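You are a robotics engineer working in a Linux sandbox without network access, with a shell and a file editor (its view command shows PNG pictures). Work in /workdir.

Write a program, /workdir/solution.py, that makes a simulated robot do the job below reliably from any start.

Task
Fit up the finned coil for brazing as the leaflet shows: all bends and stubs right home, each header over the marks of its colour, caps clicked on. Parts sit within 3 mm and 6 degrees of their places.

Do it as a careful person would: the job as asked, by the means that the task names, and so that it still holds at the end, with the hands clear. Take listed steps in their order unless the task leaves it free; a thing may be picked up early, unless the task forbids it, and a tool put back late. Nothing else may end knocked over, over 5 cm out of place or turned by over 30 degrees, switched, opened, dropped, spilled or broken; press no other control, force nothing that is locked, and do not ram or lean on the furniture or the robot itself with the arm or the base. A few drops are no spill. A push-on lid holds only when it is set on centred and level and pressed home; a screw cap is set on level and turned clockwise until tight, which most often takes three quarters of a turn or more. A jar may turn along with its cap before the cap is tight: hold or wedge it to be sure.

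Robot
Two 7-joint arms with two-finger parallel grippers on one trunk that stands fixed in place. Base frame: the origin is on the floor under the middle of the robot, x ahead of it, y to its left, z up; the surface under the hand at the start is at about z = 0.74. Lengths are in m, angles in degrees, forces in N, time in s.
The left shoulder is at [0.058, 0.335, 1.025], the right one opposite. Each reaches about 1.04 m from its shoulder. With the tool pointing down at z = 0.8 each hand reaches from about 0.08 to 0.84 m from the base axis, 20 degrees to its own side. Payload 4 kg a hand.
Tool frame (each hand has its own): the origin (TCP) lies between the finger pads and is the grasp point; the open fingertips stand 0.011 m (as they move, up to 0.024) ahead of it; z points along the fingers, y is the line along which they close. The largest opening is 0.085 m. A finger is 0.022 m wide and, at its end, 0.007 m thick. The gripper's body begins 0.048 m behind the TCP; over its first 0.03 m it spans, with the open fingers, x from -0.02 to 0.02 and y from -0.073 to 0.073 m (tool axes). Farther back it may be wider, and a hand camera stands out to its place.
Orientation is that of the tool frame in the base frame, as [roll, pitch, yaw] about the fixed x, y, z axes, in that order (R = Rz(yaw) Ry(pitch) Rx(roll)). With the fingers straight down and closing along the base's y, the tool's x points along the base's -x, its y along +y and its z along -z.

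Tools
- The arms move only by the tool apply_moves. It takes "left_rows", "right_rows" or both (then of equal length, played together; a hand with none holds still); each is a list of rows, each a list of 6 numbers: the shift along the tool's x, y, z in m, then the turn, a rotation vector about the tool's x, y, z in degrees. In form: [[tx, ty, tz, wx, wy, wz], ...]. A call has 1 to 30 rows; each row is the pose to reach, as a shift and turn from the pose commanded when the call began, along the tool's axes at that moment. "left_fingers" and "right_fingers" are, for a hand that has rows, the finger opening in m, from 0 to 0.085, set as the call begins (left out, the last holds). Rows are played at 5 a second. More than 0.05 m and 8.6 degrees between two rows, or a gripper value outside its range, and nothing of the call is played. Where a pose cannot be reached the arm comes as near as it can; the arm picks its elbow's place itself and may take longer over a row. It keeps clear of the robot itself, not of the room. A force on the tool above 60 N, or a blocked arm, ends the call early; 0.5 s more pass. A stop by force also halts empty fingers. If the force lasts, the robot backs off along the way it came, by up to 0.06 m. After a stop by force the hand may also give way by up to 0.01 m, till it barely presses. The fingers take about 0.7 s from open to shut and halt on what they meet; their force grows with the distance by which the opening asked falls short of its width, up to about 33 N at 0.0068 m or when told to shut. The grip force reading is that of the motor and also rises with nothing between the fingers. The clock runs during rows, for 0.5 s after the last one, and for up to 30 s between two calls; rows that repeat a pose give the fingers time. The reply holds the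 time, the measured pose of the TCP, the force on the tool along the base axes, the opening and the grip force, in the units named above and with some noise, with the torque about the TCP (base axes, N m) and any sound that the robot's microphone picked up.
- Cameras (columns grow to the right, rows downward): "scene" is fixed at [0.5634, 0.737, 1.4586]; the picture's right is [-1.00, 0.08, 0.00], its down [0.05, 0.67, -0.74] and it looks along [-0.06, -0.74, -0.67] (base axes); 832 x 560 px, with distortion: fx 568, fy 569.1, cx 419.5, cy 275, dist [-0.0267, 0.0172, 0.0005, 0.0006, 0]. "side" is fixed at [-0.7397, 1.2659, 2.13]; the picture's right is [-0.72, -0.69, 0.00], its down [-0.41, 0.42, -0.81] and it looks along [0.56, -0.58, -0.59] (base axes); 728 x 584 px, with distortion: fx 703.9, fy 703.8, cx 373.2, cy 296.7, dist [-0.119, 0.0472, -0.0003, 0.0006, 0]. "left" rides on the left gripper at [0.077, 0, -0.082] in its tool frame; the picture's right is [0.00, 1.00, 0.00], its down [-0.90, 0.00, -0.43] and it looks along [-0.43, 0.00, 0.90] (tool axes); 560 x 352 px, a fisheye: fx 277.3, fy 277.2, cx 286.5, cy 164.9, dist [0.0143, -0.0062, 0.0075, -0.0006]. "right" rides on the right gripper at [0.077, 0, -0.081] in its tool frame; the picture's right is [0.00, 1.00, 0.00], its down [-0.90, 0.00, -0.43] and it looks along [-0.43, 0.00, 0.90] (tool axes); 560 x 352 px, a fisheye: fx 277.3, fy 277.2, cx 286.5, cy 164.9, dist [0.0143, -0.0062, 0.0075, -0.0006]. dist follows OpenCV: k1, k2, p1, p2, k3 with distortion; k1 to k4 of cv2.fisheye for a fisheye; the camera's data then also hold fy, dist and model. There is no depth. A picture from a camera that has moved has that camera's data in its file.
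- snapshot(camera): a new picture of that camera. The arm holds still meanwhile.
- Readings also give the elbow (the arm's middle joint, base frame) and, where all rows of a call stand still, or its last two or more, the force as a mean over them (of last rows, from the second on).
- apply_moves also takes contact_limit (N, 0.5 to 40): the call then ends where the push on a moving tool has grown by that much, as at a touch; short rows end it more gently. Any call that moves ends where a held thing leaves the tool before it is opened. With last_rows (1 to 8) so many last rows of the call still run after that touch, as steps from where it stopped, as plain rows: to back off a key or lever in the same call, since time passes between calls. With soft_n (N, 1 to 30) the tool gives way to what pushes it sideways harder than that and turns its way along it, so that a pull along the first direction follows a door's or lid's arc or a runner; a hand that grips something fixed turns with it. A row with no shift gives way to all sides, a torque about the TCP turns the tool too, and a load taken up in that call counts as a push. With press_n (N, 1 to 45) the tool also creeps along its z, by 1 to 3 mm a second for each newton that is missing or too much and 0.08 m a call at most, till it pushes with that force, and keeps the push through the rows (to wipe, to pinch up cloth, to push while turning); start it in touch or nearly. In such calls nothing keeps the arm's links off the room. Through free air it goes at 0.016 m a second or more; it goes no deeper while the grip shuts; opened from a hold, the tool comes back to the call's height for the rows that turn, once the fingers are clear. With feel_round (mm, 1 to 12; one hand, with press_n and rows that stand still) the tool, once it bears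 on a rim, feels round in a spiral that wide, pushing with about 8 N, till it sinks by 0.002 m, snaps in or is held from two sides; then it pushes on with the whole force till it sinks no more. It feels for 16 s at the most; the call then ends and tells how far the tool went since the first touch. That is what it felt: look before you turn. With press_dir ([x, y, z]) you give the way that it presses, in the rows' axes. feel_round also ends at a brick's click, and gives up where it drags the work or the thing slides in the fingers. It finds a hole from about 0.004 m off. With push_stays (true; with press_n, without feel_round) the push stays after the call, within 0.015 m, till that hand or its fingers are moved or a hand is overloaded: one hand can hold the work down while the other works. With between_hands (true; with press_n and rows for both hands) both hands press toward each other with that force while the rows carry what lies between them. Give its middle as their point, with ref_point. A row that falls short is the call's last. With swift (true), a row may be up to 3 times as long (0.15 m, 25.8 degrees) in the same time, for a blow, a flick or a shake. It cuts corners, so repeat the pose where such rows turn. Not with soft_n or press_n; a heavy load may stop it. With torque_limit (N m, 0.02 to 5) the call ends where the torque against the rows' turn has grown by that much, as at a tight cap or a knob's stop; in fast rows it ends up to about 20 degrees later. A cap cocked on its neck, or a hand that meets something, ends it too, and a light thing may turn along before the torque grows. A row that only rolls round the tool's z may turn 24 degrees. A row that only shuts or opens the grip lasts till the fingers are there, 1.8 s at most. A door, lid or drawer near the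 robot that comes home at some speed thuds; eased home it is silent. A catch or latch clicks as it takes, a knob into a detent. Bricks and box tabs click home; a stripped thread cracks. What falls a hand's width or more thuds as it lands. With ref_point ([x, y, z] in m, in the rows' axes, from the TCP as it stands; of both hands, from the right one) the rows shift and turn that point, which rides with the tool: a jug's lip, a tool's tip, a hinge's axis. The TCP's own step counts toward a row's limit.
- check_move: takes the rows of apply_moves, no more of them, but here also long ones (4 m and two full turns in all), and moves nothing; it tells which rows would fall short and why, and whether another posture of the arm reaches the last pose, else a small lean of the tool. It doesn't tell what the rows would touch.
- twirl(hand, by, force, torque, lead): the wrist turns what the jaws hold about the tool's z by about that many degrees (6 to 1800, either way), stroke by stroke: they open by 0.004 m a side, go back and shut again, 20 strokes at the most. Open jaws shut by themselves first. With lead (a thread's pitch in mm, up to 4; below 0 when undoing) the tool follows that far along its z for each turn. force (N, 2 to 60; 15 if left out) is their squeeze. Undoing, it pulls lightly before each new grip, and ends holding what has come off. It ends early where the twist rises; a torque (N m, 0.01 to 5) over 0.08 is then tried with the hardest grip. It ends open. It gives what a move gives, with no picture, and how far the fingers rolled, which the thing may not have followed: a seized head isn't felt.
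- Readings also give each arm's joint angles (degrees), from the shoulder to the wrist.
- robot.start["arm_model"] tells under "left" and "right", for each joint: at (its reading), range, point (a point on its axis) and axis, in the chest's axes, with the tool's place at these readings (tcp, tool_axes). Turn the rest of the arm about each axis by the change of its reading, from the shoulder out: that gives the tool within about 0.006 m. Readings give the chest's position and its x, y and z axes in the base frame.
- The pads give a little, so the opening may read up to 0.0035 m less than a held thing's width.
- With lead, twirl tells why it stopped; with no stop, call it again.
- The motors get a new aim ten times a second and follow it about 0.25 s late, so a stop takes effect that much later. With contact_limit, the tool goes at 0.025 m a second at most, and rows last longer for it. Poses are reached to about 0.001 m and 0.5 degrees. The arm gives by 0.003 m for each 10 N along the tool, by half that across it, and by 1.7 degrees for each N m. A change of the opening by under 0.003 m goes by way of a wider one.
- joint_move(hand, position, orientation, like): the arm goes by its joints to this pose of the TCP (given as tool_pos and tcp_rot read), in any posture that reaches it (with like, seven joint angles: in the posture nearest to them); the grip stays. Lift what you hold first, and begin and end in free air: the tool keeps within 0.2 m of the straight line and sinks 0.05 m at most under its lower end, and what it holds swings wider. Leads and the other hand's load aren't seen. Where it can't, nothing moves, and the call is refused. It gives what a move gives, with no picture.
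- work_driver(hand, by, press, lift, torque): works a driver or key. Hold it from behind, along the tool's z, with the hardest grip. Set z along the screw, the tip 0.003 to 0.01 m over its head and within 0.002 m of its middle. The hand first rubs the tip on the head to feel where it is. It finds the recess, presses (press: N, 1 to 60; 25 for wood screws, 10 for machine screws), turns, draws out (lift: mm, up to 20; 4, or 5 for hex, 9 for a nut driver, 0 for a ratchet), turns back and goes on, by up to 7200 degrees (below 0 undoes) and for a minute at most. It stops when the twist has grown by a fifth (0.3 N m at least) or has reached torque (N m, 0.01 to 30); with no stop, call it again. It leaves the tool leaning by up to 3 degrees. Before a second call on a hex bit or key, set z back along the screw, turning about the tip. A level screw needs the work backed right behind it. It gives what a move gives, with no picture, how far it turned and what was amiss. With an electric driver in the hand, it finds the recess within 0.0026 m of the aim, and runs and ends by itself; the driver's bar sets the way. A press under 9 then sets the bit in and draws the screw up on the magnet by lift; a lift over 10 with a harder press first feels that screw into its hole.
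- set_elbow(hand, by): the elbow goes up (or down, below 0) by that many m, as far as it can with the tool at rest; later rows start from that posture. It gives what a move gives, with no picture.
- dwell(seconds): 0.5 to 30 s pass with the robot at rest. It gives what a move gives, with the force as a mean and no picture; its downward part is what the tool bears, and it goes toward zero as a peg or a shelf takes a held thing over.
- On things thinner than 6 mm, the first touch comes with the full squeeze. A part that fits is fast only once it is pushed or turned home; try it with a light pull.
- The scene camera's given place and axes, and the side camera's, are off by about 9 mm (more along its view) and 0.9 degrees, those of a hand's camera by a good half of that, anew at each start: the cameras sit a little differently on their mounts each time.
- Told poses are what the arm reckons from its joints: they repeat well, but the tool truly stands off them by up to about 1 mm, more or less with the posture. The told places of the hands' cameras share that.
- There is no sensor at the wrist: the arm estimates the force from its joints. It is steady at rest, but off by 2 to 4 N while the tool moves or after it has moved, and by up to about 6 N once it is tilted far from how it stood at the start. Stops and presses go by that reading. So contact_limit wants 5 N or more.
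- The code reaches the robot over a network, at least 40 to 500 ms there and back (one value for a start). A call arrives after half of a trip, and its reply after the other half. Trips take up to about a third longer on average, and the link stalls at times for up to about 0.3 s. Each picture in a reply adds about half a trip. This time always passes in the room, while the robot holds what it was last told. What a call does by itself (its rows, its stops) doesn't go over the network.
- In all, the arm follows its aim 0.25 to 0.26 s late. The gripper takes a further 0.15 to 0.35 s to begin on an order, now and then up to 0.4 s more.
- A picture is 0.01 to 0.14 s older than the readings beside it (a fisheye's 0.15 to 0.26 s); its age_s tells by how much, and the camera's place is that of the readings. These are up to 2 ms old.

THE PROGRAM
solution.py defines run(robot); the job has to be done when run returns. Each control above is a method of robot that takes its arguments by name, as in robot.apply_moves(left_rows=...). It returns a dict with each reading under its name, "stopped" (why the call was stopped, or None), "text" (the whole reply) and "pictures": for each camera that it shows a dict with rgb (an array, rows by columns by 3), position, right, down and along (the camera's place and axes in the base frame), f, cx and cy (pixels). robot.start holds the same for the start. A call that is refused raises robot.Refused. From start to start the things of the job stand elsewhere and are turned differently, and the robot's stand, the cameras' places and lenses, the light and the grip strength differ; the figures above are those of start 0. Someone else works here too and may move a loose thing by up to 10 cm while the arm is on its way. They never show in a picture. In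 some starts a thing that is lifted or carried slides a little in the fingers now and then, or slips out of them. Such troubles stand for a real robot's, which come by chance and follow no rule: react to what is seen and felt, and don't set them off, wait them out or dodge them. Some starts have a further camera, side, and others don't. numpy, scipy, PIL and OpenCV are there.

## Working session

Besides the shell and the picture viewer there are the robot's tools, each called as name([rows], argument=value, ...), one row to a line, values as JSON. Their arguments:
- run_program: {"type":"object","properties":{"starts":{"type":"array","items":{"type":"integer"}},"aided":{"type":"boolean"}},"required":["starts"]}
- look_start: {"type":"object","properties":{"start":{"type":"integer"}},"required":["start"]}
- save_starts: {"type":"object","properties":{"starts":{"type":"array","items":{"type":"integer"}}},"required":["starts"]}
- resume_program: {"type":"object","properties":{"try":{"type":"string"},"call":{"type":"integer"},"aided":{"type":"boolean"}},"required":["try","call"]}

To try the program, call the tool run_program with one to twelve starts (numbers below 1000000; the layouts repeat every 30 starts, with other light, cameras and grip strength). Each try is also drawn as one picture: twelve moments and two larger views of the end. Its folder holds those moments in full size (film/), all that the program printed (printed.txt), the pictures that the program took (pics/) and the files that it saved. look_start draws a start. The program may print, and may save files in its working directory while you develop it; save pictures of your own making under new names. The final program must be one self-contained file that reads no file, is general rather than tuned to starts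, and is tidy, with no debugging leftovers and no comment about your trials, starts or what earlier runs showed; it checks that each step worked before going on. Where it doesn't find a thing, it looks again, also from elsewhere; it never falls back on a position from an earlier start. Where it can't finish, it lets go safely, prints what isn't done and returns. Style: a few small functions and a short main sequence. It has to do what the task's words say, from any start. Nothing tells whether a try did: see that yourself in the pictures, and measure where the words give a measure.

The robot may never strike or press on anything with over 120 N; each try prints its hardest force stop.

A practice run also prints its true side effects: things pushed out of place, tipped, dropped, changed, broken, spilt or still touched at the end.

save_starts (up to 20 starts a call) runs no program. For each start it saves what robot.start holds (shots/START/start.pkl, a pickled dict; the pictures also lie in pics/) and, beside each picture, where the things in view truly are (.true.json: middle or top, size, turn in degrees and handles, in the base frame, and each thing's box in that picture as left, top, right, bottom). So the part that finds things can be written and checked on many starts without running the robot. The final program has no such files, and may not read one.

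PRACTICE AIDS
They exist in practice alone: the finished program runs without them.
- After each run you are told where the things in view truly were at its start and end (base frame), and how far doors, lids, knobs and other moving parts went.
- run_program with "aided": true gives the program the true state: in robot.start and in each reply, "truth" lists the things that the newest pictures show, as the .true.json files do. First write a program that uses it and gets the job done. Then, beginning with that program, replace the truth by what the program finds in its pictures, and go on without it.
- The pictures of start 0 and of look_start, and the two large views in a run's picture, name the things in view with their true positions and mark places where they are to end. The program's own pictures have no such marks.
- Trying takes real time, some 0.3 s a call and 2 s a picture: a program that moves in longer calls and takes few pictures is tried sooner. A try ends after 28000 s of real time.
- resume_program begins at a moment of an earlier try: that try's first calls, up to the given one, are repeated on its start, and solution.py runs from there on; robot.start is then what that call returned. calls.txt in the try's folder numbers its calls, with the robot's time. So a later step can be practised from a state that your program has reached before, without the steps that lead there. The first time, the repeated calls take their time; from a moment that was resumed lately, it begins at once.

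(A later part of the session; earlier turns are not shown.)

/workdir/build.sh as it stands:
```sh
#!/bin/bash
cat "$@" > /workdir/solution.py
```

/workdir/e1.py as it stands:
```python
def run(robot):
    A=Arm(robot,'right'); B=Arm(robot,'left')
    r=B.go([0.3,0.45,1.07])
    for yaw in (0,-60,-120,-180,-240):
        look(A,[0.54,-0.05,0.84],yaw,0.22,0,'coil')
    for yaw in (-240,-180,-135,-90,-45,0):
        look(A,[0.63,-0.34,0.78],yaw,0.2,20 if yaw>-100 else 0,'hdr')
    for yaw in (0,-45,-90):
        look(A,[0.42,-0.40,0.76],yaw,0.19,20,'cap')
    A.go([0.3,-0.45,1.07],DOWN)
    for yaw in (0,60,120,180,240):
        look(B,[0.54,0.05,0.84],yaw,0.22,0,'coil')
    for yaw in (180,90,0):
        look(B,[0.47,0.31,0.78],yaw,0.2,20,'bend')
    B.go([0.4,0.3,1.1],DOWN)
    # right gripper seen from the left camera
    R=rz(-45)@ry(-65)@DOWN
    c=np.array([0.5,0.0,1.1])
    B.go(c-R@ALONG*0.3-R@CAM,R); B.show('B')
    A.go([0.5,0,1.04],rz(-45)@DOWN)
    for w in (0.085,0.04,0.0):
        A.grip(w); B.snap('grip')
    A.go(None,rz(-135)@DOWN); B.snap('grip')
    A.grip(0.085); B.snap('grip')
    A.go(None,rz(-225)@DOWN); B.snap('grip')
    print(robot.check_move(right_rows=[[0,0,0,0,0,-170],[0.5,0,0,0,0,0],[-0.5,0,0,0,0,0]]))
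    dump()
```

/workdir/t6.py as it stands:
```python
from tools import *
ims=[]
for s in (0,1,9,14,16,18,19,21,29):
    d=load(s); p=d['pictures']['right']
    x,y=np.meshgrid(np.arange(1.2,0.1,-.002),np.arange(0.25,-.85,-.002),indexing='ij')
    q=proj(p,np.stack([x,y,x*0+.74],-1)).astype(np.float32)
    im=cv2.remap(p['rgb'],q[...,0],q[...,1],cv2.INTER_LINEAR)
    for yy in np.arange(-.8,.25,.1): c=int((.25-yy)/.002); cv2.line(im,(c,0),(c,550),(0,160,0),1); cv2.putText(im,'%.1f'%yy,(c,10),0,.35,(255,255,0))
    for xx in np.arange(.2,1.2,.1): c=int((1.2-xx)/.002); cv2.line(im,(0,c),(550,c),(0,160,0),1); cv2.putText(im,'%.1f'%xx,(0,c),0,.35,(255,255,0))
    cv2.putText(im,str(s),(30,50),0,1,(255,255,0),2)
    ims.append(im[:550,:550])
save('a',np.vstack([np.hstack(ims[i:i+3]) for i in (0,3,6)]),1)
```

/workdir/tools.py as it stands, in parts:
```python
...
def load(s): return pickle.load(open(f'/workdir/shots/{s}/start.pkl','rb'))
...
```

```bash
cd /workdir && cat vis0.py && cat t3.py && cat t5.py
```

```text
import numpy as np, cv2
from scipy.spatial.transform import Rotation
COPPER, RED, BLUE = 0, 1, 2
def unit(v):
    return v / (np.linalg.norm(v, axis=-1, keepdims=True) + 1e-12)
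def frame(position=(0,0,0), axes=np.eye(3)):
    T = np.eye(4); T[:3,:3]=axes; T[:3,3]=position
    return T
def twist(x):
    return frame(x[:3], Rotation.from_rotvec(x[3:6]).as_matrix())
def carry(T, points):
    return points @ T[:3,:3].T + T[:3,3]
def ring(axis, n):
    a = unit(np.cross(axis, [0.3,0.9,0.1])); t=np.linspace(0,2*np.pi,n,endpoint=False)[:,None]
    return np.cos(t)*a+np.sin(t)*np.cross(axis,a)
class Shape:
    def __init__(self, *pipes):
        tubes=[]; curves=[]
        for path, radius, colour in pipes:
            path=np.array(path,float)
            for a,b in zip(path,path[1:]):
                tubes.append([*a,*b,radius])
                n=max(1,round(np.linalg.norm(b-a)/0.003))
                curves+=[[*(a+(b-a)*(i+.5)/n),*unit(b-a),radius,colour] for i in range(n)]
            for end,inner in ((path[0],path[1]),(path[-1],path[-2])):
                axis=unit(end-inner)
                curves+=[[*(end+radius*e),*np.cross(axis,e),0,colour] for e in ring(axis,18)]
        self.tubes=np.array(tubes); self.curves=np.array(curves)
    def placed(self,T):
        return np.c_[carry(T,self.tubes[:,:3]),carry(T,self.tubes[:,3:6]),self.tubes[:,6]]
def hits_tubes(eye, points, tubes):
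    d=unit(points-eye); a,b,r=tubes[:,:3],tubes[:,3:6],tubes[:,6]
    t=unit(b-a); L=np.linalg.norm(b-a,axis=1); o=eye-a
    ot=(o*t).sum(1); dt=d@t.T+1e-9
    A=1-dt**2+1e-9; B=d@o.T-dt*ot; C=(o*o).sum(1)-ot**2-r**2
    disc=B*B-A*C; root=np.sqrt(np.maximum(disc,0))
    s0,s1=(-ot-0.0005)/dt,(L+0.0005-ot)/dt
    near=np.maximum((-B-root)/A,np.minimum(s0,s1)); far=np.minimum((-B+root)/A,np.maximum(s0,s1))
    return ((disc>0)&(near<far)&(far>0)).any(1)
class View:
    def __init__(self,picture,mount):
        self.p=picture; self.mount=mount
        self.told=frame(picture['position'],np.c_[picture['right'],picture['down'],picture['along']])
        rgb=cv2.GaussianBlur(picture['rgb'].astype(np.float32),(0,0),0.7)
        self.rgb=rgb
    @property
    def camera(self): return self.told@twist(self.mount)
    def pixels(self,points):
        T=self.camera; c=(points-T[:3,3])@T[:3,:3]; p=self.p; k=p['dist']
        r=np.hypot(c[...,0],c[...,1])+1e-9; t=np.arctan2(r,c[...,2]); t2=t*t
        s=t*(1+t2*(k[0]+t2*(k[1]+t2*(k[2]+t2*k[3]))))/r
        return np.stack([p['f']*c[...,0]*s+p['cx'],p['fy']*c[...,1]*s+p['cy']],-1).astype(np.float32)
HUE=np.array([[1,-0.5,-0.5],[1,-1,0],[-0.7,0,0.7]])
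def edges(view,shape,T,reach,others=np.zeros((0,7))):
    eye=view.camera[:3,3]; c=shape.curves
    centre=carry(T,c[:,:3]); tangent=c[:,3:6]@T[:3,:3].T
    n=np.cross(tangent,unit(centre-eye)); good=np.tile(np.linalg.norm(n,axis=1)>0.25,2); n=unit(n)
    n=np.r_[n,-n]; X=np.tile(centre,(2,1))+n*np.tile(c[:,6],2)[:,None]; colour=np.tile(c[:,7],2).astype(int)
    uv=view.pixels(X)
    good&=(uv[:,0]>5)&(uv[:,0]<555)&(uv[:,1]>5)&(uv[:,1]<347)&~((uv[:,1]>220)&(abs(abs(uv[:,0]-283)-170)<85))
    X,n,colour=X[good],n[good],colour[good]
    own=shape.placed(T)
    good=~hits_tubes(eye,X+0.0015*n,np.r_[own,others])&~hits_tubes(eye,X+0.003*n,np.r_[own,others])
    X,n,colour=X[good],n[good],colour[good]
    if not len(X): return X,n,np.zeros(0),np.zeros(0),np.zeros(0)
    px=np.linalg.norm(X-eye,axis=1)/view.p['f']
    m=int(2*reach)+5
    s=np.arange(-m,m+1)*0.5
    uv=view.pixels(X[:,None]+n[:,None]*(px[:,None]*s)[...,None])
    rgb=cv2.remap(view.rgb,uv,None,cv2.INTER_LINEAR,borderMode=cv2.BORDER_REPLICATE)
    hue=(np.log(rgb+4)*HUE[colour][:,None]).sum(2)
    drop=np.clip(hue[:,:-10]-hue[:,10:],0,0.4)
    g=np.sqrt(rgb)
    step=np.linalg.norm(g[:,4:-6]-g[:,6:-4],axis=2)
    hstep=np.maximum(hue[:,4:-6]-hue[:,6:-4],0)
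    score=drop*(step*MIX[0]+hstep*MIX[1])
    k=np.clip(score.argmax(1),1,score.shape[1]-2); i=np.arange(len(k))
    a,b,c=score[i,k-1],score[i,k],score[i,k+1]
    sub=np.clip(0.5*(a-c)/np.minimum(a-2*b+c,-1e-9),-1,1)
    off=s[5:-5][k]+0.5*sub
    w=np.clip((drop[i,k]-0.08)/0.2,0,1)*(b>=np.maximum(a,c))
    return X,n,off,px,w
MIX=[1,5]
from t2 import *
import glob
for hand in ('right','left'):
    P=[r['pictures'][n] for t,n,r in L if t=='coil' and n==hand]+[loadpic(f) for f in sorted(glob.glob(f'runs/005_start0/pics/*{hand}.png'))[:8]]
    for par in [(.009,.0100,-.014,-.0015),(.009,.0100,-.012,-.0015),(.009,.0100,-.013,-.001),(.0092,.0098,-.013,-.001),(.0087,.0100,-.013,-.001)]:
        mount=np.zeros(6); V=[View(p,mount) for p in P]
        T=frame([.575,-.002,.844],Rotation.from_euler('z',-87,degrees=True).as_matrix())
        S=coilshape(*par); print(hand,par,end=' ')
        T=calib(V,mount,T,S,par[2]==-.014)
    v=V[1]
from t4 import *
M=pickle.load(open('tmp/M0.pkl','rb'))
H=[View(r['pictures'][n],M[n]) for t,n,r in L if t=='hdr']; Cp=[View(r['pictures'][n],M[n]) for t,n,r in L if t=='cap']; B=[View(r['pictures'][n],M[n]) for t,n,r in L if t=='bend']
fitshape(H,header(RED),[.011,.065,.026,.009,.008,.035],frame([.6112,-.3275,.775],Rz(92)),name='red')
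fitshape(H,header(BLUE),[.014,.065,.029,.009,.008,.038],frame([.7037,-.359,.776],Rz(-58)),name='blue')
fitshape(Cp+H[1:4],bend(.03536),[.008,.025,.046],frame([.487,-.292,.749],Rz(92)),(0,1,5),name='long')
fitshape(B,bend(.025),[.008,.024,.046],frame([.473,.266,.749],Rz(89)),(0,1,5),name='short')
fitshape(Cp,cap(RED),[.0105,.009,.014,.003],frame([.3863,-.4795,.74]),(0,1),name='redcap',bias=False)
fitshape([H[0],H[1],H[4]]+Cp,cap(BLUE),[.0105,.009,.014,.003],frame([.4906,-.3933,.758]),(0,1,2),name='bluecap',bias=False)
save('a',np.vstack(SHEET))
```

```bash
cd /workdir && cat t2.py && cat t4.py && cat e3.py && ls runs runs/008_start0 shots/0 shots/0/pics
```

```text
from tools import *
from vis0 import *
import vis0,sys
L=pickle.load(open('runs/006_start0/log.pkl','rb'))
def coilshape(r0,r1,z0,zf):
    P=[]
    for c in range(7):
        for r in range(4):
            x,y=(c-3)*.05,(r-1.5)*.05
            P+=[([(x,y,z0),(x,y,zf)],r0,COPPER),([(x,y,zf),(x,y,0)],r1,COPPER)]
    return Shape(*P)
def calib(views,mount,T,S,perview=False):
    for it,reach in enumerate([8,8,6,4,3,3,3,3]):
        J=[];r=[];W=[]
        for v in views:
            X,n,off,px,w=edges(v,S,T,reach); C=v.camera
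            Jc=np.c_[n[:,:2],np.cross(X-T[:3,3],n)[:,2]]
            Jm=-np.c_[n@C[:3,:3],np.cross(X-C[:3,3],n)@C[:3,:3]]
            J.append(np.c_[np.c_[Jc,Jm]/px[:,None],np.ones(len(X))]); r.append(off); W.append(w)
        lens=[len(x) for x in r]
        J=np.vstack(J);r=np.concatenate(r);W=np.concatenate(W); x=np.zeros(10)
        for k in range(4):
            w=W/(1+((r-J@x)/(reach/4))**2)
            x=np.linalg.solve(J.T@(J*w[:,None]),J.T@(w*r))
        T=frame(T[:3,3]+[x[0],x[1],0],twist(np.r_[0,0,0,0,0,x[2]])[:3,:3]@T[:3,:3]); mount+=x[3:9]
    e=r-J@x
    print('coil',np.round(T[:3,3],4),np.round(np.degrees(np.arctan2(T[1,0],T[0,0])),2),'mount mm',np.round(mount[:3]*1e3,2),np.round(np.degrees(mount[3:]),2),'bias',round(x[9],2),'mad',round(np.median(abs(e[W>0.5])),3),len(e))
    if perview:
        i=0
        for m in lens:
            j=J[i:i+m][:,[0,1,2,5]]; ww=w[i:i+m]
            print('   view',np.round(np.linalg.solve(j.T@(j*ww[:,None]),j.T@(ww*e[i:i+m]))*1e3,2)); i+=m
    return T
if __name__=='__main__':
  for hand in ('right','left'):
    for par in [(.0095,.0105,-.014,-.002),(.0095,.0105,-.016,-.002),(.0095,.0105,-.012,-.002),(.0095,.011,-.014,-.002),(.0098,.0105,-.014,-.002)]:
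        mount=np.zeros(6); V=[View(r['pictures'][n],mount) for t,n,r in L if t=='coil' and n==hand]
        T=frame([.575,-.002,.844],Rotation.from_euler('z',-87,degrees=True).as_matrix())
        S=coilshape(*par); print(hand,par,end=' ')
        T=calib(V,mount,T,S,par[2]==-.016)
    v=V[1]; X,n,off,px,w=edges(v,S,T,3)
    im=cv2.resize(v.p['rgb'],None,fx=4,fy=4,interpolation=cv2.INTER_CUBIC)
    for q in v.pixels(X): cv2.circle(im,tuple(np.round(q*4+1.5).astype(int)),1,(0,255,0),-1)
    for q in v.pixels(X+n*(off*px)[:,None])[w>.3]: cv2.circle(im,tuple(np.round(q*4+1.5).astype(int)),1,(0,0,255),-1)
    save(hand,im[200:900,500:1700])
from tools import *
from vis0 import *
import vis0,glob
from t2 import L
def Rz(a): return Rotation.from_euler('z',a,degrees=True).as_matrix()
def pts(shape,T,eye):
    c=shape.curves; centre=carry(T,c[:,:3]); n=unit(np.cross(c[:,3:6]@T[:3,:3].T,unit(centre-eye))); n=np.r_[n,-n]
    return np.tile(centre,(2,1))+n*np.tile(c[:,6],2)[:,None]
def fitshape(views,make,par,T,free=range(6),mount=None,bias=True,name='a',others=np.zeros((0,7))):
    par=np.array(par,float)
    for reach in [10,8,6,4,3,3,3,3]:
        S=make(par); Ss=[]
        for i in range(len(par)):
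            q=par.copy(); q[i]+=1e-7; Ss.append(make(q))
        J=[];r=[];W=[]
        for v in views:
            X,n,off,px,w=edges(v,S,T,reach,others); C=v.camera
            if not len(X): continue
            A=pts(S,T,C[:3,3]); from scipy.spatial import cKDTree
            idx=cKDTree(A).query(X)[1]
            Jp=np.array([((pts(s,T,C[:3,3])[idx]-A[idx])*n).sum(1)/1e-7 for s in Ss]).T
            Jc=np.c_[n,np.cross(X-T[:3,3],n)][:,list(free)]
            Jm=-np.c_[n@C[:3,:3],np.cross(X-C[:3,3],n)@C[:3,:3]]*(mount is not None)
            J.append(np.c_[np.c_[Jc,Jp,Jm]/px[:,None],np.ones(len(X))*bias]); r.append(off); W.append(w)
        J=np.vstack(J);r=np.concatenate(r);W=np.concatenate(W); x=np.zeros(J.shape[1])
        for k in range(4):
            w=W/(1+((r-J@x)/(reach/4))**2)
            x=np.linalg.solve(J.T@(J*w[:,None])+np.eye(len(x))*10,J.T@(w*r))
        d=np.zeros(6); nf=len(list(free)); d[list(free)]=x[:nf]
        T=frame(T[:3,3]+d[:3],twist(d)[:3,:3]@T[:3,:3]); par+=x[nf:nf+len(par)]
        if mount is not None: mount+=x[-7:-1]
    e=r-J@x
    print(name,np.round(T[:3,3],4),np.round(Rotation.from_matrix(T[:3,:3]).as_euler('xyz',degrees=True),1),'par',np.round(par*1e3,2),'bias',round(x[-1],2),'mad',round(np.median(abs(e[W>.5])),2), '' if mount is None else (np.round(mount[:3]*1e3,2),np.round(np.degrees(mount[3:]),2)))
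    ims=[]
    for v in views[:6]:
        X,n,off,px,w=edges(v,S,T,3,others)
        if not len(X): continue
        uv=v.pixels(X); c=(uv.max(0)+uv.min(0))/2; k=min(6,250/np.ptp(uv,axis=0).max())
        im=cv2.warpAffine(v.p['rgb'],np.array([[k,0,135-k*c[0]],[0,k,135-k*c[1]]]),(270,270),flags=cv2.INTER_CUBIC)
        im=np.clip(im*1.4,0,255).astype(np.uint8)
        for q in uv: cv2.circle(im,tuple(np.round((q-c)*k+135).astype(int)),0,(0,255,0),-1)
        ims.append(im)
    ims+=[np.zeros((270,270,3),np.uint8)]*(6-len(ims))
    SHEET.append(np.hstack(ims))
    return T
SHEET=[]
def coil(p):
    P=[]
    for c in range(7):
        for r in range(4):
            x,y=(c-3)*.05,(r-1.5)*.05
            P+=[([(x,y,-p[2]),(x,y,-.001)],p[0],COPPER),([(x,y,-.001),(x,y,0)],p[1],COPPER)]
    return Shape(*P)
def header(col):
    def make(p):
        r,l,h,rf,rn,hn=p
        return Shape(([(-l,0,0),(-.036,0,0)],r,COPPER),([(-.033,0,0),(-.019,0,0)],r,col),([(-.016,0,0),(.016,0,0)],r,COPPER),([(.019,0,0),(.033,0,0)],r,col),([(.036,0,0),(l,0,0)],r,COPPER),
          ([(-.05,0,-h),(-.05,0,-.008)],rf,COPPER),([(.05,0,-h),(.05,0,-.008)],rf,COPPER),([(0,0,.008),(0,0,hn)],rn,COPPER))
    return make
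def bend(half):
    def make(p):
        r,R,h=p; a=np.linspace(0,np.pi/2,6)
        side=[(half,0,0)]+[(half-R+R*np.cos(t),0,h-R+R*np.sin(t)) for t in a]
        path=side+[(-x,y,z) for x,y,z in side[::-1]]
        return Shape((path,r,COPPER))
    return make
def cap(col):
    return lambda p: Shape(([(0,0,0),(0,0,p[3])],p[0],col),([(0,0,p[3]),(0,0,p[2])],p[1],col))
if __name__=='__main__':
    M={}
    for hand in ('right','left'):
        P=[r['pictures'][n] for t,n,r in L if t=='coil' and n==hand]+[loadpic(f) for f in sorted(glob.glob(f'runs/005_start0/pics/*{hand}.png'))[:8]]
        M[hand]=m=np.zeros(6)
        fitshape([View(p,m) for p in P],coil,[.0092,.0098,.014],frame([.575,-.002,.844],Rz(-87)),(0,1,5),m,name='coil')
    SHEET.clear()
    H=[View(r['pictures'][n],M[n]) for t,n,r in L if t=='hdr']; Cp=[View(r['pictures'][n],M[n]) for t,n,r in L if t=='cap']; B=[View(r['pictures'][n],M[n]) for t,n,r in L if t=='bend']
    def tr(vs,uvs):
        A=np.zeros((3,3)); b=np.zeros(3)
        for v,uv in zip(vs,uvs):
            C=v.camera; p=dict(v.p,right=C[:3,0],down=C[:3,1],along=C[:3,2]); d=rays(p,[uv])[0]; Mx=np.eye(3)-np.outer(d,d); A+=Mx; b+=Mx@C[:3,3]
        return np.linalg.solve(A,b)
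    print('red top',tr(H,[(303,219),(268,218),(250,199),(254,197)]),'blue top',tr(H,[(189,111),(323,73),(398,141)]))
    print('blue cap',tr([H[0],H[1],H[4],Cp[0],Cp[2]],[(452,190),(337,286),(92,104),(292,238),(390,177)]),'red cap',tr(Cp,[(165,127),(187,190),(251,223)]))
    pickle.dump(M,open('tmp/M0.pkl','wb'))
def run(robot):
    A=Arm(robot,'right'); B=Arm(robot,'left')
    B.go([0.3,0.45,1.07])
    C=np.array([0.5754,-0.0016,0.844]); Y=-87.3
    def sock(c,r): return C+rz(Y)@np.array([(c-3)*.05,(r-1.5)*.05,0])
    def pick(p,R,w):
        A.go([p[0],p[1],0.99],R,fingers=w); A.go(np.array(p)+[0,0,0.04],R); A.snap('pre'); A.fine(p,R); A.grip(0); A.show('grip'); A.go([p[0],p[1],0.99],R)
    def tries(t,R,offs,hi,lo,lim=12):
        A.go([t[0],t[1],0.99],R)
        for dx,dy in offs:
            p=np.array([t[0],t[1],0])+rz(Y)@np.array([dx,dy,0])/1000
            A.fine(p+[0,0,hi],R); A.show(f'-- {dx} {dy} {np.round(p,4)}')
            if dx==dy==0: A.snap('hover')
            A.go(p+[0,0,lo],R,step=0.003,contact_limit=lim); A.show('down')
            if dx==dy==0: break
            A.go(p+[0,0,hi],R); A.show('back')
    def push(n):
        for k in range(n):
            r=A.rows([[0,0,0.003,0,0,0]]*3); A.show('push'); print([l for l in r['text'].split('\n') if not l.startswith(('left','right','chest','time'))])
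    R=rz(-90)@DOWN
    pick([0.395,-0.093,0.80],R,0.04)
    tries(sock(6,3),R,[(3,0),(2,0),(0,0)],0.912,0.884); push(1); A.grip(0.035); A.go(A.p+[0,0,0.09])
    pick([0.382,-0.416,0.80],R,0.04)
    tries(sock(6,1),R,[(0,0)],0.912,0.884); push(1); A.grip(0.035); A.go(A.p+[0,0,0.09]); A.snap('stubs')
    Rh=rz(-56.5)@ry(5.3)
    pick(np.array([0.7026,-0.3551,0.7767])+Rh@[0,0,0.015],Rh@DOWN,0.05)
    R=rz(Y+90)@DOWN
    tries(sock(6,2),R,[(3,0),(2,0),(0,3),(0,2),(0,0)],0.95,0.915); push(3); A.grip(0.05); A.go(A.p+[0,0,0.07]); A.snap('header')
    R=rz(-178)@DOWN
    pick([0.4907,-0.3934,0.7870],rz(-88)@DOWN,0.04)
    tries(sock(6,2),rz(-88)@DOWN,[(3,0),(2,0),(0,0)],0.985,0.955,8); push(5); A.grip(0.04); A.go(A.p+[0,0,0.05]); A.snap('cap')
    for yaw,pitch in [(-180,0),(-240,10),(-270,25),(-300,30)]:
        look(A,[*sock(6,2)[:2],0.92],yaw,0.24,pitch,'final')
    dump()
runs:
003_start0
004_start0
005_start0
006_start0
007_start0
008_start0

runs/008_start0:
calls.txt
film
film.png
log.pkl
pics
printed.txt
solution.py

shots/0:
pics
start.pkl

shots/0/pics:
000_left.json
000_left.png
000_left.true.json
000_right.json
000_right.png
000_right.true.json
000_scene.json
000_scene.png
000_scene.true.json
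000_side.json
000_side.png
000_side.true.json
```

View /workdir/start0/pics/000_scene.png

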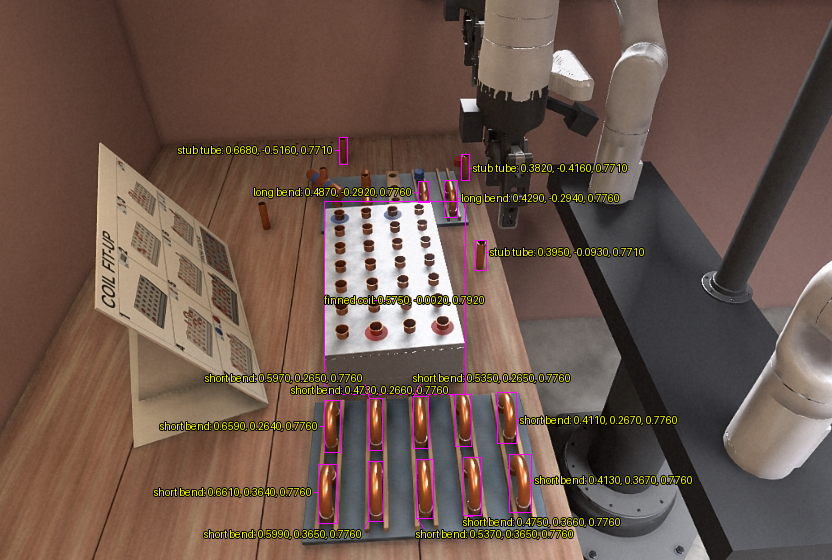

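View /workdir/start0/pics/000_right.png

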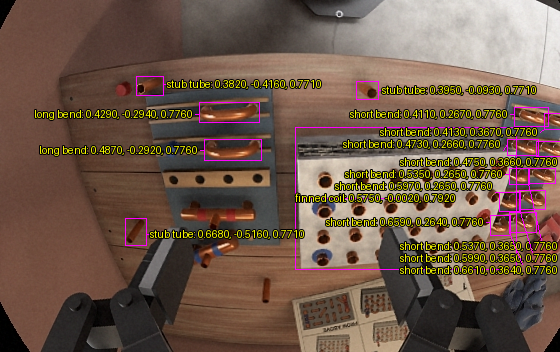

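```bash
cd /workdir && python3 -c "
from tools import *
s=load(0)
print(s.keys())
for h in ('left','right'):
    m=s['arm_model'][h]
    for k,v in m.items():
        if isinstance(v,list) and isinstance(v[0],dict):
            for j in v: print(h,j)
        else: print(h,k,v)
import numpy as np
for i in range(30):
    s=load(i); print(i,s['left_tool_pos'],s['right_tool_pos'],s['right_elbow'],s['chest position'],s['chest axes'][0], list(s['pictures']))
"; cat runs/008_start0/calls.txt | head -20; cat runs/008_start0/printed.txt | cut -c1-220 | head -30
```

```text
dict_keys(['stopped', 'text', 'time_s', 'left_tool_pos', 'left_tcp_rot', 'left_ft_force', 'left_wrist_torque', 'left_grip_width', 'left_gripper_force', 'left_joint angles', 'left_elbow', 'right_tool_pos', 'right_tcp_rot', 'right_ft_force', 'right_wrist_torque', 'right_grip_width', 'right_gripper_force', 'right_joint angles', 'right_elbow', 'chest position', 'chest axes', 'pictures', 'arm_model'])
left at [-16.96, 23.1, -61.0, 85.17, 20.3, 83.61, 135.73]
left range [[-175.0, 175.0], [-126.0, 126.0], [-175.0, 175.0], [2.0, 145.0], [-175.0, 175.0], [-117.0, 117.0], [-175.0, 175.0]]
left point [[0.06, 0.33, -0.1284], [0.0584, 0.3351, 0.0], [0.1355, 0.3653, 0.1935], [0.2105, 0.3849, 0.3892], [0.3546, 0.2358, 0.368], [0.4298, 0.1621, 0.3561], [0.4298, 0.1622, 0.1887]]
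left axis [[0.0, 0.0, -1.0], [-0.2917, 0.9565, 0.0], [0.3753, 0.1145, 0.9198], [0.6281, 0.6983, -0.3432], [0.7108, -0.6944, -0.1121], [0.699, 0.7152, 0.0017], [0.0006, 0.0018, -1.0]]
left slides [False, False, False, False, False, False, False]
left tcp [0.4299, 0.1625, 0.0466]
left tool_axes [[-1.0, 0.0012, -0.0006], [0.0012, 1.0, 0.0018], [0.0006, 0.0018, -1.0]]
right at [-32.83, 21.1, -72.82, 88.88, 20.08, 84.93, 139.19]
right range [[-175.0, 175.0], [-126.0, 126.0], [-175.0, 175.0], [2.0, 145.0], [-175.0, 175.0], [-117.0, 117.0], [-175.0, 175.0]]
right point [[0.06, -0.33, -0.1284], [0.0571, -0.3345, 0.0], [0.1173, -0.3809, 0.1963], [0.1772, -0.4173, 0.3947], [0.3308, -0.2773, 0.3786], [0.4107, -0.2084, 0.3693], [0.4104, -0.2079, 0.2018]]
right axis [[0.0, 0.0, 1.0], [0.5421, 0.8403, 0.0], [-0.3025, 0.1952, -0.9329], [-0.5888, 0.7314, 0.344], [-0.7553, -0.6494, 0.088], [-0.6518, 0.7584, 0.0021], [0.0011, -0.0019, 1.0]]
right slides [False, False, False, False, False, False, False]
right tcp [0.4103, -0.2077, 0.0598]
right tool_axes [[-1.0, 0.0023, 0.0011], [0.0023, 1.0, 0.0019], [-0.0011, 0.0019, -1.0]]
0 [0.43, 0.1626, 1.0713] [0.4104, -0.2075, 1.0848] [0.1769, -0.417, 1.4201] [-0.0, 0.0001, 1.0248] [1.0, 0.0004, 0.0] ['scene', 'right', 'left', 'side']
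1 [0.4625, 0.286, 1.0968] [0.4933, -0.2291, 1.0695] [0.248, -0.426, 1.3889] [0.0001, -0.0001, 1.0249] [1.0, 0.0004, 0.0] ['scene', 'right', 'left', 'side']
2 [0.4403, 0.1323, 1.061] [0.4096, -0.2094, 1.1047] [0.1722, -0.4159, 1.4221] [0.0001, 0.0001, 1.0248] [1.0, 0.0004, 0.0] ['scene', 'right', 'left', 'side']
3 [0.4471, 0.1083, 1.0811] [0.4926, -0.2301, 1.0601] [0.2539, -0.4349, 1.383] [-0.0001, 0.0001, 1.0248] [1.0, 0.0004, 0.0] ['scene', 'right', 'left', 'side']
4 [0.4308, 0.1588, 1.1113] [0.3918, -0.2411, 1.1146] [0.1559, -0.45, 1.4171] [-0.0, -0.0001, 1.0249] [1.0, 0.0004, 0.0] ['scene', 'right', 'left', 'side']
5 [0.4433, 0.1235, 1.0538] [0.4097, -0.2078, 1.0984] [0.1739, -0.416, 1.4213] [0.0002, 0.0, 1.0249] [1.0, 0.0004, 0.0] ['scene', 'right', 'left', 'side']
6 [0.4252, 0.1757, 1.0768] [0.4293, -0.1657, 1.1099] [0.1769, -0.354, 1.4289] [0.0001, -0.0, 1.0247] [1.0, 0.0004, 0.0] ['scene', 'right', 'left', 'side']
7 [0.4417, 0.1258, 1.1009] [0.4055, -0.2165, 1.1057] [0.1942, -0.449, 1.406] [0.0, 0.0, 1.0248] [1.0, 0.0, 0.0] ['scene', 'right', 'left', 'side']
8 [0.479, 0.2559, 1.046] [0.513, -0.1788, 1.023] [0.2721, -0.373, 1.386] [0.0002, -0.0001, 1.0248] [1.0, 0.0, 0.0] ['scene', 'right', 'left', 'side']
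9 [0.4736, 0.2663, 1.0293] [0.4344, -0.15, 1.1142] [0.177, -0.3309, 1.4288] [-0.0001, 0.0002, 1.0248] [1.0, 0.0004, 0.0] ['scene', 'right', 'left', 'side']
10 [0.4837, 0.2473, 1.0308] [0.5121, -0.1806, 1.0283] [0.266, -0.3688, 1.3901] [0.0001, 0.0001, 1.0246] [1.0, 0.0, 0.0] ['scene', 'right', 'left', 'side']
11 [0.4143, 0.1999, 1.0975] [0.4364, -0.1454, 1.0702] [0.1911, -0.3371, 1.425] [-0.0001, -0.0002, 1.0247] [1.0, 0.0004, 0.0] ['scene', 'right', 'left', 'side']
12 [0.4329, 0.1546, 1.102] [0.4252, -0.174, 1.0751] [0.1748, -0.3601, 1.428] [0.0, -0.0, 1.0247] [1.0, 0.0004, 0.0] ['scene', 'right', 'left', 'side']
13 [0.4451, 0.1152, 1.0741] [0.4266, -0.3374, 1.1142] [0.189, -0.5358, 1.368] [-0.0001, 0.0, 1.0247] [1.0, 0.0004, 0.0] ['scene', 'right', 'left', 'side']
14 [0.4709, 0.2704, 1.0831] [0.4354, -0.147, 1.1124] [0.1811, -0.331, 1.4279] [0.0001, 0.0, 1.0248] [1.0, 0.0, 0.0] ['scene', 'right', 'left', 'side']
15 [0.508, 0.1936, 1.0256] [0.4199, -0.188, 1.0723] [0.178, -0.3861, 1.425] [0.0001, 0.0001, 1.0247] [1.0, 0.0, 0.0] ['scene', 'right', 'left', 'side']
16 [0.4982, 0.2169, 1.0364] [0.4332, -0.154, 1.0788] [0.189, -0.3479, 1.425] [0.0001, 0.0001, 1.0248] [1.0, 0.0, 0.0] ['scene', 'right', 'left', 'side']
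17 [0.4462, 0.1083, 1.0666] [0.5026, -0.2071, 1.0207] [0.2589, -0.3968, 1.39] [0.0001, -0.0001, 1.0247] [1.0, 0.0004, 0.0] ['scene', 'right', 'left', 'side']
18 [0.5398, 0.0623, 1.0822] [0.4203, -0.345, 1.1169] [0.1791, -0.54, 1.3701] [0.0, -0.0, 1.0248] [1.0, 0.0004, 0.0] ['scene', 'right', 'left', 'side']
19 [0.4722, 0.2687, 1.0273] [0.431, -0.1607, 1.0721] [0.185, -0.3508, 1.426] [0.0, -0.0002, 1.0247] [1.0, 0.0004, 0.0] ['scene', 'right', 'left', 'side']
20 [0.4245, 0.1783, 1.1158] [0.4092, -0.2082, 1.0785] [0.178, -0.4179, 1.4191] [0.0, -0.0001, 1.0249] [1.0, 0.0004, 0.0] ['scene', 'right', 'left', 'side']
21 [0.494, 0.2259, 1.0284] [0.4393, -0.1353, 1.0918] [0.1899, -0.326, 1.4249] [-0.0002, 0.0001, 1.0247] [1.0, 0.0004, 0.0] ['scene', 'right', 'left', 'side']
22 [0.4548, 0.0656, 1.0802] [0.4346, -0.327, 1.0723] [0.1949, -0.5309, 1.3689] [-0.0, 0.0001, 1.0248] [1.0, 0.0004, 0.0] ['scene', 'right', 'left', 'side']
23 [0.4394, 0.135, 1.1052] [0.4881, -0.239, 1.0385] [0.2437, -0.4339, 1.389] [-0.0, 0.0001, 1.0249] [1.0, 0.0004, 0.0] ['scene', 'right', 'left', 'side']
24 [0.4736, 0.2665, 1.0179] [0.5286, -0.1247, 1.02] [0.2801, -0.31, 1.3831] [-0.0001, -0.0002, 1.0248] [1.0, 0.0, 0.0] ['scene', 'right', 'left', 'side']
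25 [0.4271, 0.1708, 1.0997] [0.3982, -0.2297, 1.1078] [0.146, -0.4191, 1.4271] [0.0002, -0.0001, 1.0247] [1.0, 0.0004, 0.0] ['scene', 'right', 'left', 'side']
26 [0.494, 0.2258, 1.033] [0.5082, -0.1924, 1.0212] [0.2621, -0.3791, 1.391] [-0.0, 0.0002, 1.0246] [1.0, 0.0, 0.0] ['scene', 'right', 'left', 'side']
27 [0.4271, 0.1704, 1.06] [0.47, -0.274, 1.0489] [0.2289, -0.4739, 1.3828] [0.0, 0.0, 1.0249] [1.0, 0.0004, 0.0] ['scene', 'right', 'left', 'side']
28 [0.4834, 0.2486, 1.0531] [0.4306, -0.1622, 1.1018] [0.1808, -0.3531, 1.4271] [0.0, 0.0001, 1.0248] [1.0, 0.0004, 0.0] ['scene', 'right', 'left', 'side']
29 [0.4081, 0.2124, 1.1015] [0.5361, -0.0907, 1.0198] [0.2919, -0.2839, 1.3729] [-0.0, -0.0, 1.0248] [1.0, 0.0, 0.0] ['scene', 'right', 'left', 'side']
1 3.0 s apply_moves
2 5.9 s apply_moves
3 7.4 s apply_moves
4 7.5 s snapshot
5 8.5 s apply_moves
6 9.2 s apply_moves
7 10.4 s apply_moves
8 11.9 s apply_moves
9 13.9 s apply_moves
10 15.0 s apply_moves
11 15.8 s apply_moves
12 18.3 s apply_moves
13 19.1 s apply_moves
14 19.8 s apply_moves
15 20.6 s apply_moves
16 23.1 s apply_moves
17 24.0 s apply_moves
18 24.8 s apply_moves
19 25.5 s apply_moves
20 25.6 s snapshot
grip [0.3949, -0.0931, 0.8003] [179.9, 0.3, 90.1] F [0.6, 0.7, 1.4] w 0.0156 32.4 j [14.3, 38.8, -30.6, 111.3, 31.3, 38.4, 25.5] None []
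-- 3 0 [ 0.6575 -0.1509  0.    ] [0.6571, -0.1505, 0.9112] [179.9, 0.0, 90.0] F [1.7, 1.4, 1.9] w 0.0156 32.7 j [3.2, 53.6, -35.1, 54.4, 28.2, 79.0, 58.4] None []
down [0.6571, -0.1495, 0.8899] [179.8, -0.5, 90.0] F [-1.9, 2.9, 9.9] w 0.0156 33.4 j [2.8, 54.6, -34.8, 56.6, 28.3, 75.7, 58.0] None []
back [0.6586, -0.154, 0.9047] [-179.5, 0.0, 89.9] F [0.4, 0.6, -0.9] w 0.0156 32.8 j [3.1, 54.3, -34.7, 53.9, 27.9, 79.1, 58.9] None []
-- 2 0 [ 0.6575 -0.1499  0.    ] [0.6577, -0.1497, 0.9112] [-179.7, -0.2, 89.9] F [1.1, 1.1, -0.1] w 0.0156 32.7 j [3.4, 53.9, -34.8, 53.6, 27.6, 79.5, 58.7] None []
down [0.6575, -0.1493, 0.89] [-180.0, 0.1, 90.1] F [-2.7, 1.9, 9.6] w 0.0156 32.8 j [3.4, 54.8, -34.1, 55.8, 28.2, 76.5, 58.1] None []
back [0.6584, -0.1513, 0.9061] [179.9, 0.2, 90.0] F [2.0, 2.0, -0.2] w 0.0156 33.0 j [3.5, 53.8, -34.2, 54.5, 27.8, 78.4, 58.6] None []
-- 0 0 [ 0.6574 -0.1479  0.    ] [0.6574, -0.1475, 0.9113] [-180.0, 0.2, 90.0] F [-0.1, 1.1, 0.7] w 0.0156 33.0 j [4.0, 53.7, -34.2, 53.7, 27.6, 79.3, 58.5] None []
down [0.6573, -0.1487, 0.8902] [-180.0, 0.3, 90.0] F [-2.2, -2.7, 7.3] w 0.0156 32.0 j [3.7, 54.6, -33.7, 55.9, 28.0, 76.4, 58.0] None []
push [0.6574, -0.1485, 0.8901] [179.9, 0.2, 90.0] F [-2.8, -3.5, 11.5] w 0.0156 32.2 j [3.7, 54.7, -33.7, 55.9, 28.0, 76.3, 58.0] None []
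[]
grip [0.3821, -0.4147, 0.7999] [-179.9, -0.1, 90.0] F [0.4, 0.6, 0.8] w 0.016 32.9 j [-35.0, 31.9, -26.9, 125.7, 29.5, 28.7, 75.2] None []
-- 0 0 [ 0.5575 -0.1526  0.    ] [0.558, -0.1518, 0.9117] [-179.9, -0.1, 89.9] F [0.9, -0.1, -0.9] w 0.016 32.5 j [-1.0, 41.8, -37.4, 79.8, 26.0, 67.1, 50.5] None []
down [0.5572, -0.1526, 0.8893] [180.0, -0.1, 89.8] F [0.1, 1.1, 2.0] w 0.016 32.7 j [-0.8, 43.1, -36.5, 81.8, 26.8, 63.9, 49.7] stopped in row 10 (right hand): the force on the tool changed by as much as was asked; the c
push [0.5573, -0.1525, 0.8893] [180.0, -0.1, 89.8] F [-1.1, 0.3, 6.7] w 0.016 33.0 j [-0.7, 43.1, -36.5, 81.8, 26.8, 63.9, 49.7] None []
[]
grip [0.7036, -0.3566, 0.7924] [-180.0, -5.0, 123.2] F [2.8, 0.7, -0.6] w 0.028 32.7 j [-17.8, 67.4, -40.1, 50.2, 33.6, 74.5, 111.2] None []
-- 3 0 [ 0.6076 -0.1533  0.    ] [0.6072, -0.154, 0.9506] [179.9, 0.0, -177.5] F [-0.8, 1.8, -2.0] w 0.0276 32.6 j [-5.2, 50.3, -53.7, 64.2, 38.6, 82.3, 140.6] None []
down [0.6075, -0.1525, 0.9249] [-179.9, -0.3, -177.5] F [-0.8, -0.2, 1.4] w 0.0276 32.4 j [-5.0, 51.8, -52.7, 66.3, 39.4, 79.5, 139.7] stopped in row 12 (right hand): the force on the tool changed by as much as was asked
back [0.6074, -0.1542, 0.9491] [-179.9, 0.2, -177.0] F [1.0, 1.2, -2.1] w 0.0276 32.3 j [-5.0, 50.2, -53.3, 64.5, 38.7, 82.0, 141.0] None []
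-- 2 0 [ 0.6075 -0.1523  0.    ] [0.6075, -0.152, 0.9502] [-179.8, 0.2, -177.5] F [0.4, 0.5, -1.3] w 0.0276 33.1 j [-4.7, 50.1, -53.1, 64.2, 38.6, 82.2, 140.5] None []
down [0.6077, -0.152, 0.9247] [179.6, -0.3, -177.0] F [0.1, 1.4, 1.0] w 0.0276 32.4 j [-5.1, 51.8, -52.6, 66.3, 39.0, 79.2, 140.5] stopped in row 12 (right hand): the force on the tool changed by as much as was asked; th
back [0.6076, -0.1529, 0.949] [179.8, -0.1, -177.5] F [0.1, 2.2, -1.2] w 0.0276 32.4 j [-4.9, 50.2, -52.9, 64.1, 38.0, 82.0, 141.0] None []
-- 0 3 [ 0.6104 -0.1501  0.    ] [0.6096, -0.1504, 0.9502] [179.8, 0.0, -177.4] F [1.2, 0.8, -1.9] w 0.0276 32.4 j [-4.4, 50.4, -52.8, 63.3, 38.1, 82.4, 141.1] None []
down [0.6104, -0.1506, 0.9388] [-180.0, -0.2, -177.5] F [1.0, 2.3, 0.4] w 0.0276 33.3 j [-4.3, 51.1, -52.3, 64.1, 38.4, 81.3, 140.8] stopped in row 8 (right hand): the force on the tool changed by as much as was asked; t
back [0.6099, -0.1494, 0.9494] [179.9, -0.2, -177.5] F [-0.1, 2.2, -1.4] w 0.0276 33.1 j [-4.0, 50.6, -52.4, 62.9, 37.9, 82.7, 141.2] None []
-- 0 2 [ 0.6094 -0.1502  0.    ] [0.6091, -0.1491, 0.9503] [179.9, -0.3, -177.5] F [0.6, 0.8, -0.1] w 0.0276 32.4 j [-4.0, 50.5, -52.5, 63.0, 37.8, 82.7, 141.1] None []
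down [0.6101, -0.1504, 0.9387] [180.0, 0.0, -177.5] F [-0.9, 0.3, 0.0] w 0.0276 32.8 j [-4.2, 50.9, -52.0, 64.3, 38.3, 81.0, 140.7] stopped in row 8 (right hand): the force on the tool changed by as much as was asked; th
back [0.609, -0.1494, 0.9502] [180.0, 0.0, -177.0] F [0.2, -0.4, -0.7] w 0.0276 32.9 j [-4.0, 50.3, -52.3, 63.3, 37.9, 82.4, 141.5] None []
-- 0 0 [ 0.6074 -0.1503  0.    ] [0.6064, -0.1505, 0.95] [-179.9, -0.1, -177.0] F [0.8, 1.6, -2.8] w 0.0276 32.5 j [-4.2, 50.0, -52.3, 64.0, 37.8, 82.1, 141.3] None []
```

```bash
cd /workdir && mkdir -p old && mv e1.py e2.py e3.py t1.py t6.py old/ && cat > s1.py <<'EOF'
import numpy as np, pickle
from scipy.spatial.transform import Rotation
DOWN=np.diag([-1.,1,-1]); UP=np.array([0,0,1.])
def unit(v): return v/(np.linalg.norm(v,axis=-1,keepdims=True)+1e-12)
def frame(position=(0,0,0),axes=np.eye(3)):
    T=np.eye(4); T[:3,:3]=axes; T[:3,3]=position; return T
def turn(axis,deg): return Rotation.from_euler(axis,deg,degrees=True).as_matrix()
class Arm:
    def __init__(s,robot,name):
        s.robot=robot; s.name=name; s.side=1 if name=='left' else -1
        s.shoulder=np.array([0.058,0.335*s.side,1.025]); s.read(robot.start)
    def read(s,r):
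        s.reply=r; s.pose=frame(r[s.name+'_tool_pos'],turn('xyz',r[s.name+'_tcp_rot']))
    def rho(s,T,psi=25):
        W=T[:3,3]-0.31*T[:3,2]; v=W-s.shoulder; d=np.linalg.norm(v); u=v/d
        a=(.4208**2-.3143**2+d*d)/(2*d); h=np.sqrt(max(.4208**2-a*a,0))
        left=unit(np.cross(UP,u)); up=np.cross(u,left); p=np.radians(psi)
        E=s.shoulder+a*u+h*(np.cos(p)*up+np.sin(p)*s.side*left)
        ax=np.cross(W-E,T[:3,2])
        return (s.side*np.degrees(np.arctan2(-ax@T[:3,0],ax@T[:3,1])))%360
    def psi(s):
        T=s.pose; W=T[:3,3]-0.31*T[:3,2]; u=unit(W-s.shoulder); left=unit(np.cross(UP,u)); up=np.cross(u,left)
        e=np.array(s.reply[s.name+'_elbow'])-s.shoulder
        return np.degrees(np.arctan2(s.side*e@left,e@up))
    def play(s,poses,**kw):
        for i in range(0,len(poses),20):
            inv=np.linalg.inv(s.pose)
            rows=[[*map(float,D[:3,3]),*map(float,Rotation.from_matrix(D[:3,:3]).as_rotvec(degrees=True))] for D in (inv@P for P in poses[i:i+20])]
            s.read(s.robot.apply_moves(**{s.name+'_rows':rows},**kw))
    def go(s,p,yaw):
        y0=np.degrees(np.arctan2(-s.pose[0,1],s.pose[1,1])); c=140*s.side
        y0=(y0-c+180)%360-180+c; p0=s.pose[:3,3]
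        n=int(max(np.linalg.norm(p-p0)/.04,abs(yaw-y0)/7.5))+1
        s.play([frame(p0+(p-p0)*t,turn('z',y0+(yaw-y0)*t)@DOWN) for t in [*np.linspace(0,1,n+1)[1:],1]])
    def show(s,tag):
        r=s.reply; n=s.name
        print(tag,n[0],np.round(r[n+'_tool_pos'],3),'el',np.round(r[n+'_elbow'],2),'psi',round(s.psi()),'j7',r[n+'_joint angles'][6],round(180-s.rho(s.pose,s.psi())),r['stopped'] or '')
EOF
cat > s2.py <<'EOF'
def run(robot):
    A=Arm(robot,'right'); B=Arm(robot,'left')
    B.go(np.array([.36,.33,1.1]),90)
    def g(p,y): A.go(np.array(p),y); A.show(y)
    def up(): A.read(robot.set_elbow(hand='right',by=0.3)); A.show('up'); print(A.reply['text'][-200:])
    A.show('start')
    g([.3,-.15,1.07],0); g([.3,-.3,1.07],-90); up(); g([.3,-.3,1.07],-90); g([.35,-.3,1.07],-90);g([.45,-.4,1.07],-90); g([.45,-.4,.9],-90); up(); g([.45,-.4,.86],-90)
    g([.45,-.4,1.07],-90);g([.65,-.28,1.07],-180);g([.55,-.03,1.07],-180);g([.5,-.15,1.07],-270);g([.5,-.4,1.0],-270);g([.3,-.4,.9],-180); up(); g([.25,-.45,.9],-90); g([.4,-.5,.9],-90); g([.7,-.5,.9],-90)
EOF
./build.sh s1.py s2.py
```

```text
(no output)
```

run_program(starts=[18])

```text
start 18: the program ran to its end; ended at 43 s after 20 calls; force stops 0; side effects: none; picture: runs/009_start18/film.png
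truly, at the start (base frame, m): finned coil middle [0.479, -0.057, 0.792], turned -92.0 degrees; short bend middle [0.363, 0.319, 0.776], turned -92.0 degrees; short bend middle [0.361, 0.219, 0.776], turned -92.0 degrees; short bend middle [0.425, 0.318, 0.776], turned -92.0 degrees; short bend middle [0.423, 0.218, 0.776], turned -92.0 degrees; short bend middle [0.487, 0.316, 0.776], turned -92.0 degrees; short bend middle [0.485, 0.216, 0.776], turned -92.0 degrees; short bend middle [0.549, 0.314, 0.776], turned -92.0 degrees; short bend middle [0.547, 0.214, 0.776], turned -92.0 degrees; short bend middle [0.611, 0.313, 0.776], turned -92.0 degrees; short bend middle [0.609, 0.213, 0.776], turned -92.0 degrees; long bend middle [0.374, -0.34, 0.776], turned -90.0 degrees; long bend middle [0.432, -0.34, 0.776], turned -90.0 degrees; stub tube middle [0.316, -0.077, 0.771], turned -26.0 degrees; stub tube middle [0.368, -0.579, 0.771], turned 66.0 degrees; stub tube middle [0.649, -0.206, 0.771], turned -141.0 degrees
truly, at the end (base frame, m): finned coil middle [0.479, -0.057, 0.792], turned -92.0 degrees; short bend middle [0.363, 0.319, 0.776], turned -92.0 degrees; short bend middle [0.361, 0.219, 0.776], turned -92.0 degrees; short bend middle [0.425, 0.318, 0.776], turned -92.0 degrees; short bend middle [0.423, 0.218, 0.776], turned -92.0 degrees; short bend middle [0.487, 0.316, 0.776], turned -92.0 degrees; short bend middle [0.485, 0.216, 0.776], turned -92.0 degrees; short bend middle [0.549, 0.314, 0.776], turned -92.0 degrees; short bend middle [0.547, 0.214, 0.776], turned -92.0 degrees; short bend middle [0.611, 0.313, 0.776], turned -92.0 degrees; short bend middle [0.609, 0.213, 0.776], turned -92.0 degrees; long bend middle [0.374, -0.34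, 0.776], turned -90.0 degrees; long bend middle [0.432, -0.34, 0.776], turned -90.0 degrees; stub tube middle [0.316, -0.077, 0.771], turned -26.0 degrees; stub tube middle [0.368, -0.579, 0.771], turned 66.0 degrees; stub tube middle [0.649, -0.206, 0.771], turned -141.0 degrees
start r [ 0.42  -0.345  1.117] el [ 0.18 -0.54  1.37] psi 56 j7 142.1 141 
0 r [ 0.299 -0.15   1.071] el [ 0.15 -0.42  1.42] psi 28 j7 119.3 118 
-90 r [ 0.301 -0.3    1.069] el [ 0.04 -0.47  1.42] psi 28 j7 57.3 56 
up r [ 0.301 -0.3    1.069] el [ 0.01 -0.42  1.43] psi 15 j7 69.3 68 
ht_elbow: [0.0139, -0.4151, 1.4341]
right hand out of reach, approached as far as the arm can: row 1
chest position: [0.0, -0.0, 1.0248]
chest axes: [[1.0, 0.0, 0.0], [0.0, 1.0, 0.0], [0.0, 0.0, 1.0]]
-90 r [ 0.301 -0.3    1.069] el [ 0.01 -0.42  1.43] psi 15 j7 69.3 68 
-90 r [ 0.35  -0.301  1.07 ] el [ 0.05 -0.36  1.44] psi 6 j7 78.8 78 
-90 r [ 0.451 -0.398  1.07 ] el [ 0.17 -0.26  1.43] psi -21 j7 117.2 116 
-90 r [ 0.449 -0.4    0.9  ] el [ 0.25 -0.24  1.39] psi -25 j7 128.7 127 
up r [ 0.449 -0.4    0.9  ] el [ 0.23 -0.29  1.41] psi -14 j7 117.5 116 
ight_elbow: [0.23, -0.2941, 1.4081]
right hand out of reach, approached as far as the arm can: row 1
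chest position: [0.0, -0.0, 1.0248]
chest axes: [[1.0, 0.0, 0.0], [0.0, 1.0, 0.0], [0.0, 0.0, 1.0]]
-90 r [ 0.45 -0.4   0.86] el [ 0.26 -0.3   1.4 ] psi -14 j7 120.2 118 
-90 r [ 0.449 -0.399  1.07 ] el [ 0.15 -0.31  1.44] psi -9 j7 107.9 107 
-180 r [ 0.65  -0.28   1.069] el [ 0.35 -0.23  1.32] psi -36 j7 9.4 8 
-180 r [ 0.551 -0.029  1.07 ] el [ 0.25 -0.12  1.33] psi -35 j7 -15.2 -17 
-270 r [ 0.5   -0.151  1.071] el [ 0.19 -0.12  1.37] psi -44 j7 -82.9 -84 
-270 r [ 0.499 -0.4    0.999] el [ 0.26 -0.21  1.37] psi -39 j7 -50.0 -51 
-180 r [ 0.3   -0.4    0.901] el [ 0.11 -0.31  1.44] psi -7 j7 27.7 26 
up r [ 0.3   -0.4    0.901] el [ 0.11 -0.31  1.44] psi -7 j7 27.6 26 
ght_elbow: [0.1089, -0.3079, 1.442]
right hand out of reach, approached as far as the arm can: row 1
chest position: [0.0, -0.0, 1.0248]
chest axes: [[1.0, 0.0, 0.0], [0.0, 1.0, 0.0], [0.0, 0.0, 1.0]]
-90 r [ 0.251 -0.45   0.9  ] el [ 0.08 -0.33  1.45] psi -2 j7 126.2 125 
-90 r [ 0.4   -0.5    0.899] el [ 0.24 -0.31  1.4 ] psi -20 j7 140.3 139 
-90 r [ 0.699 -0.501  0.901] el [ 0.42 -0.36  1.24] psi -32 j7 117.9 117
```

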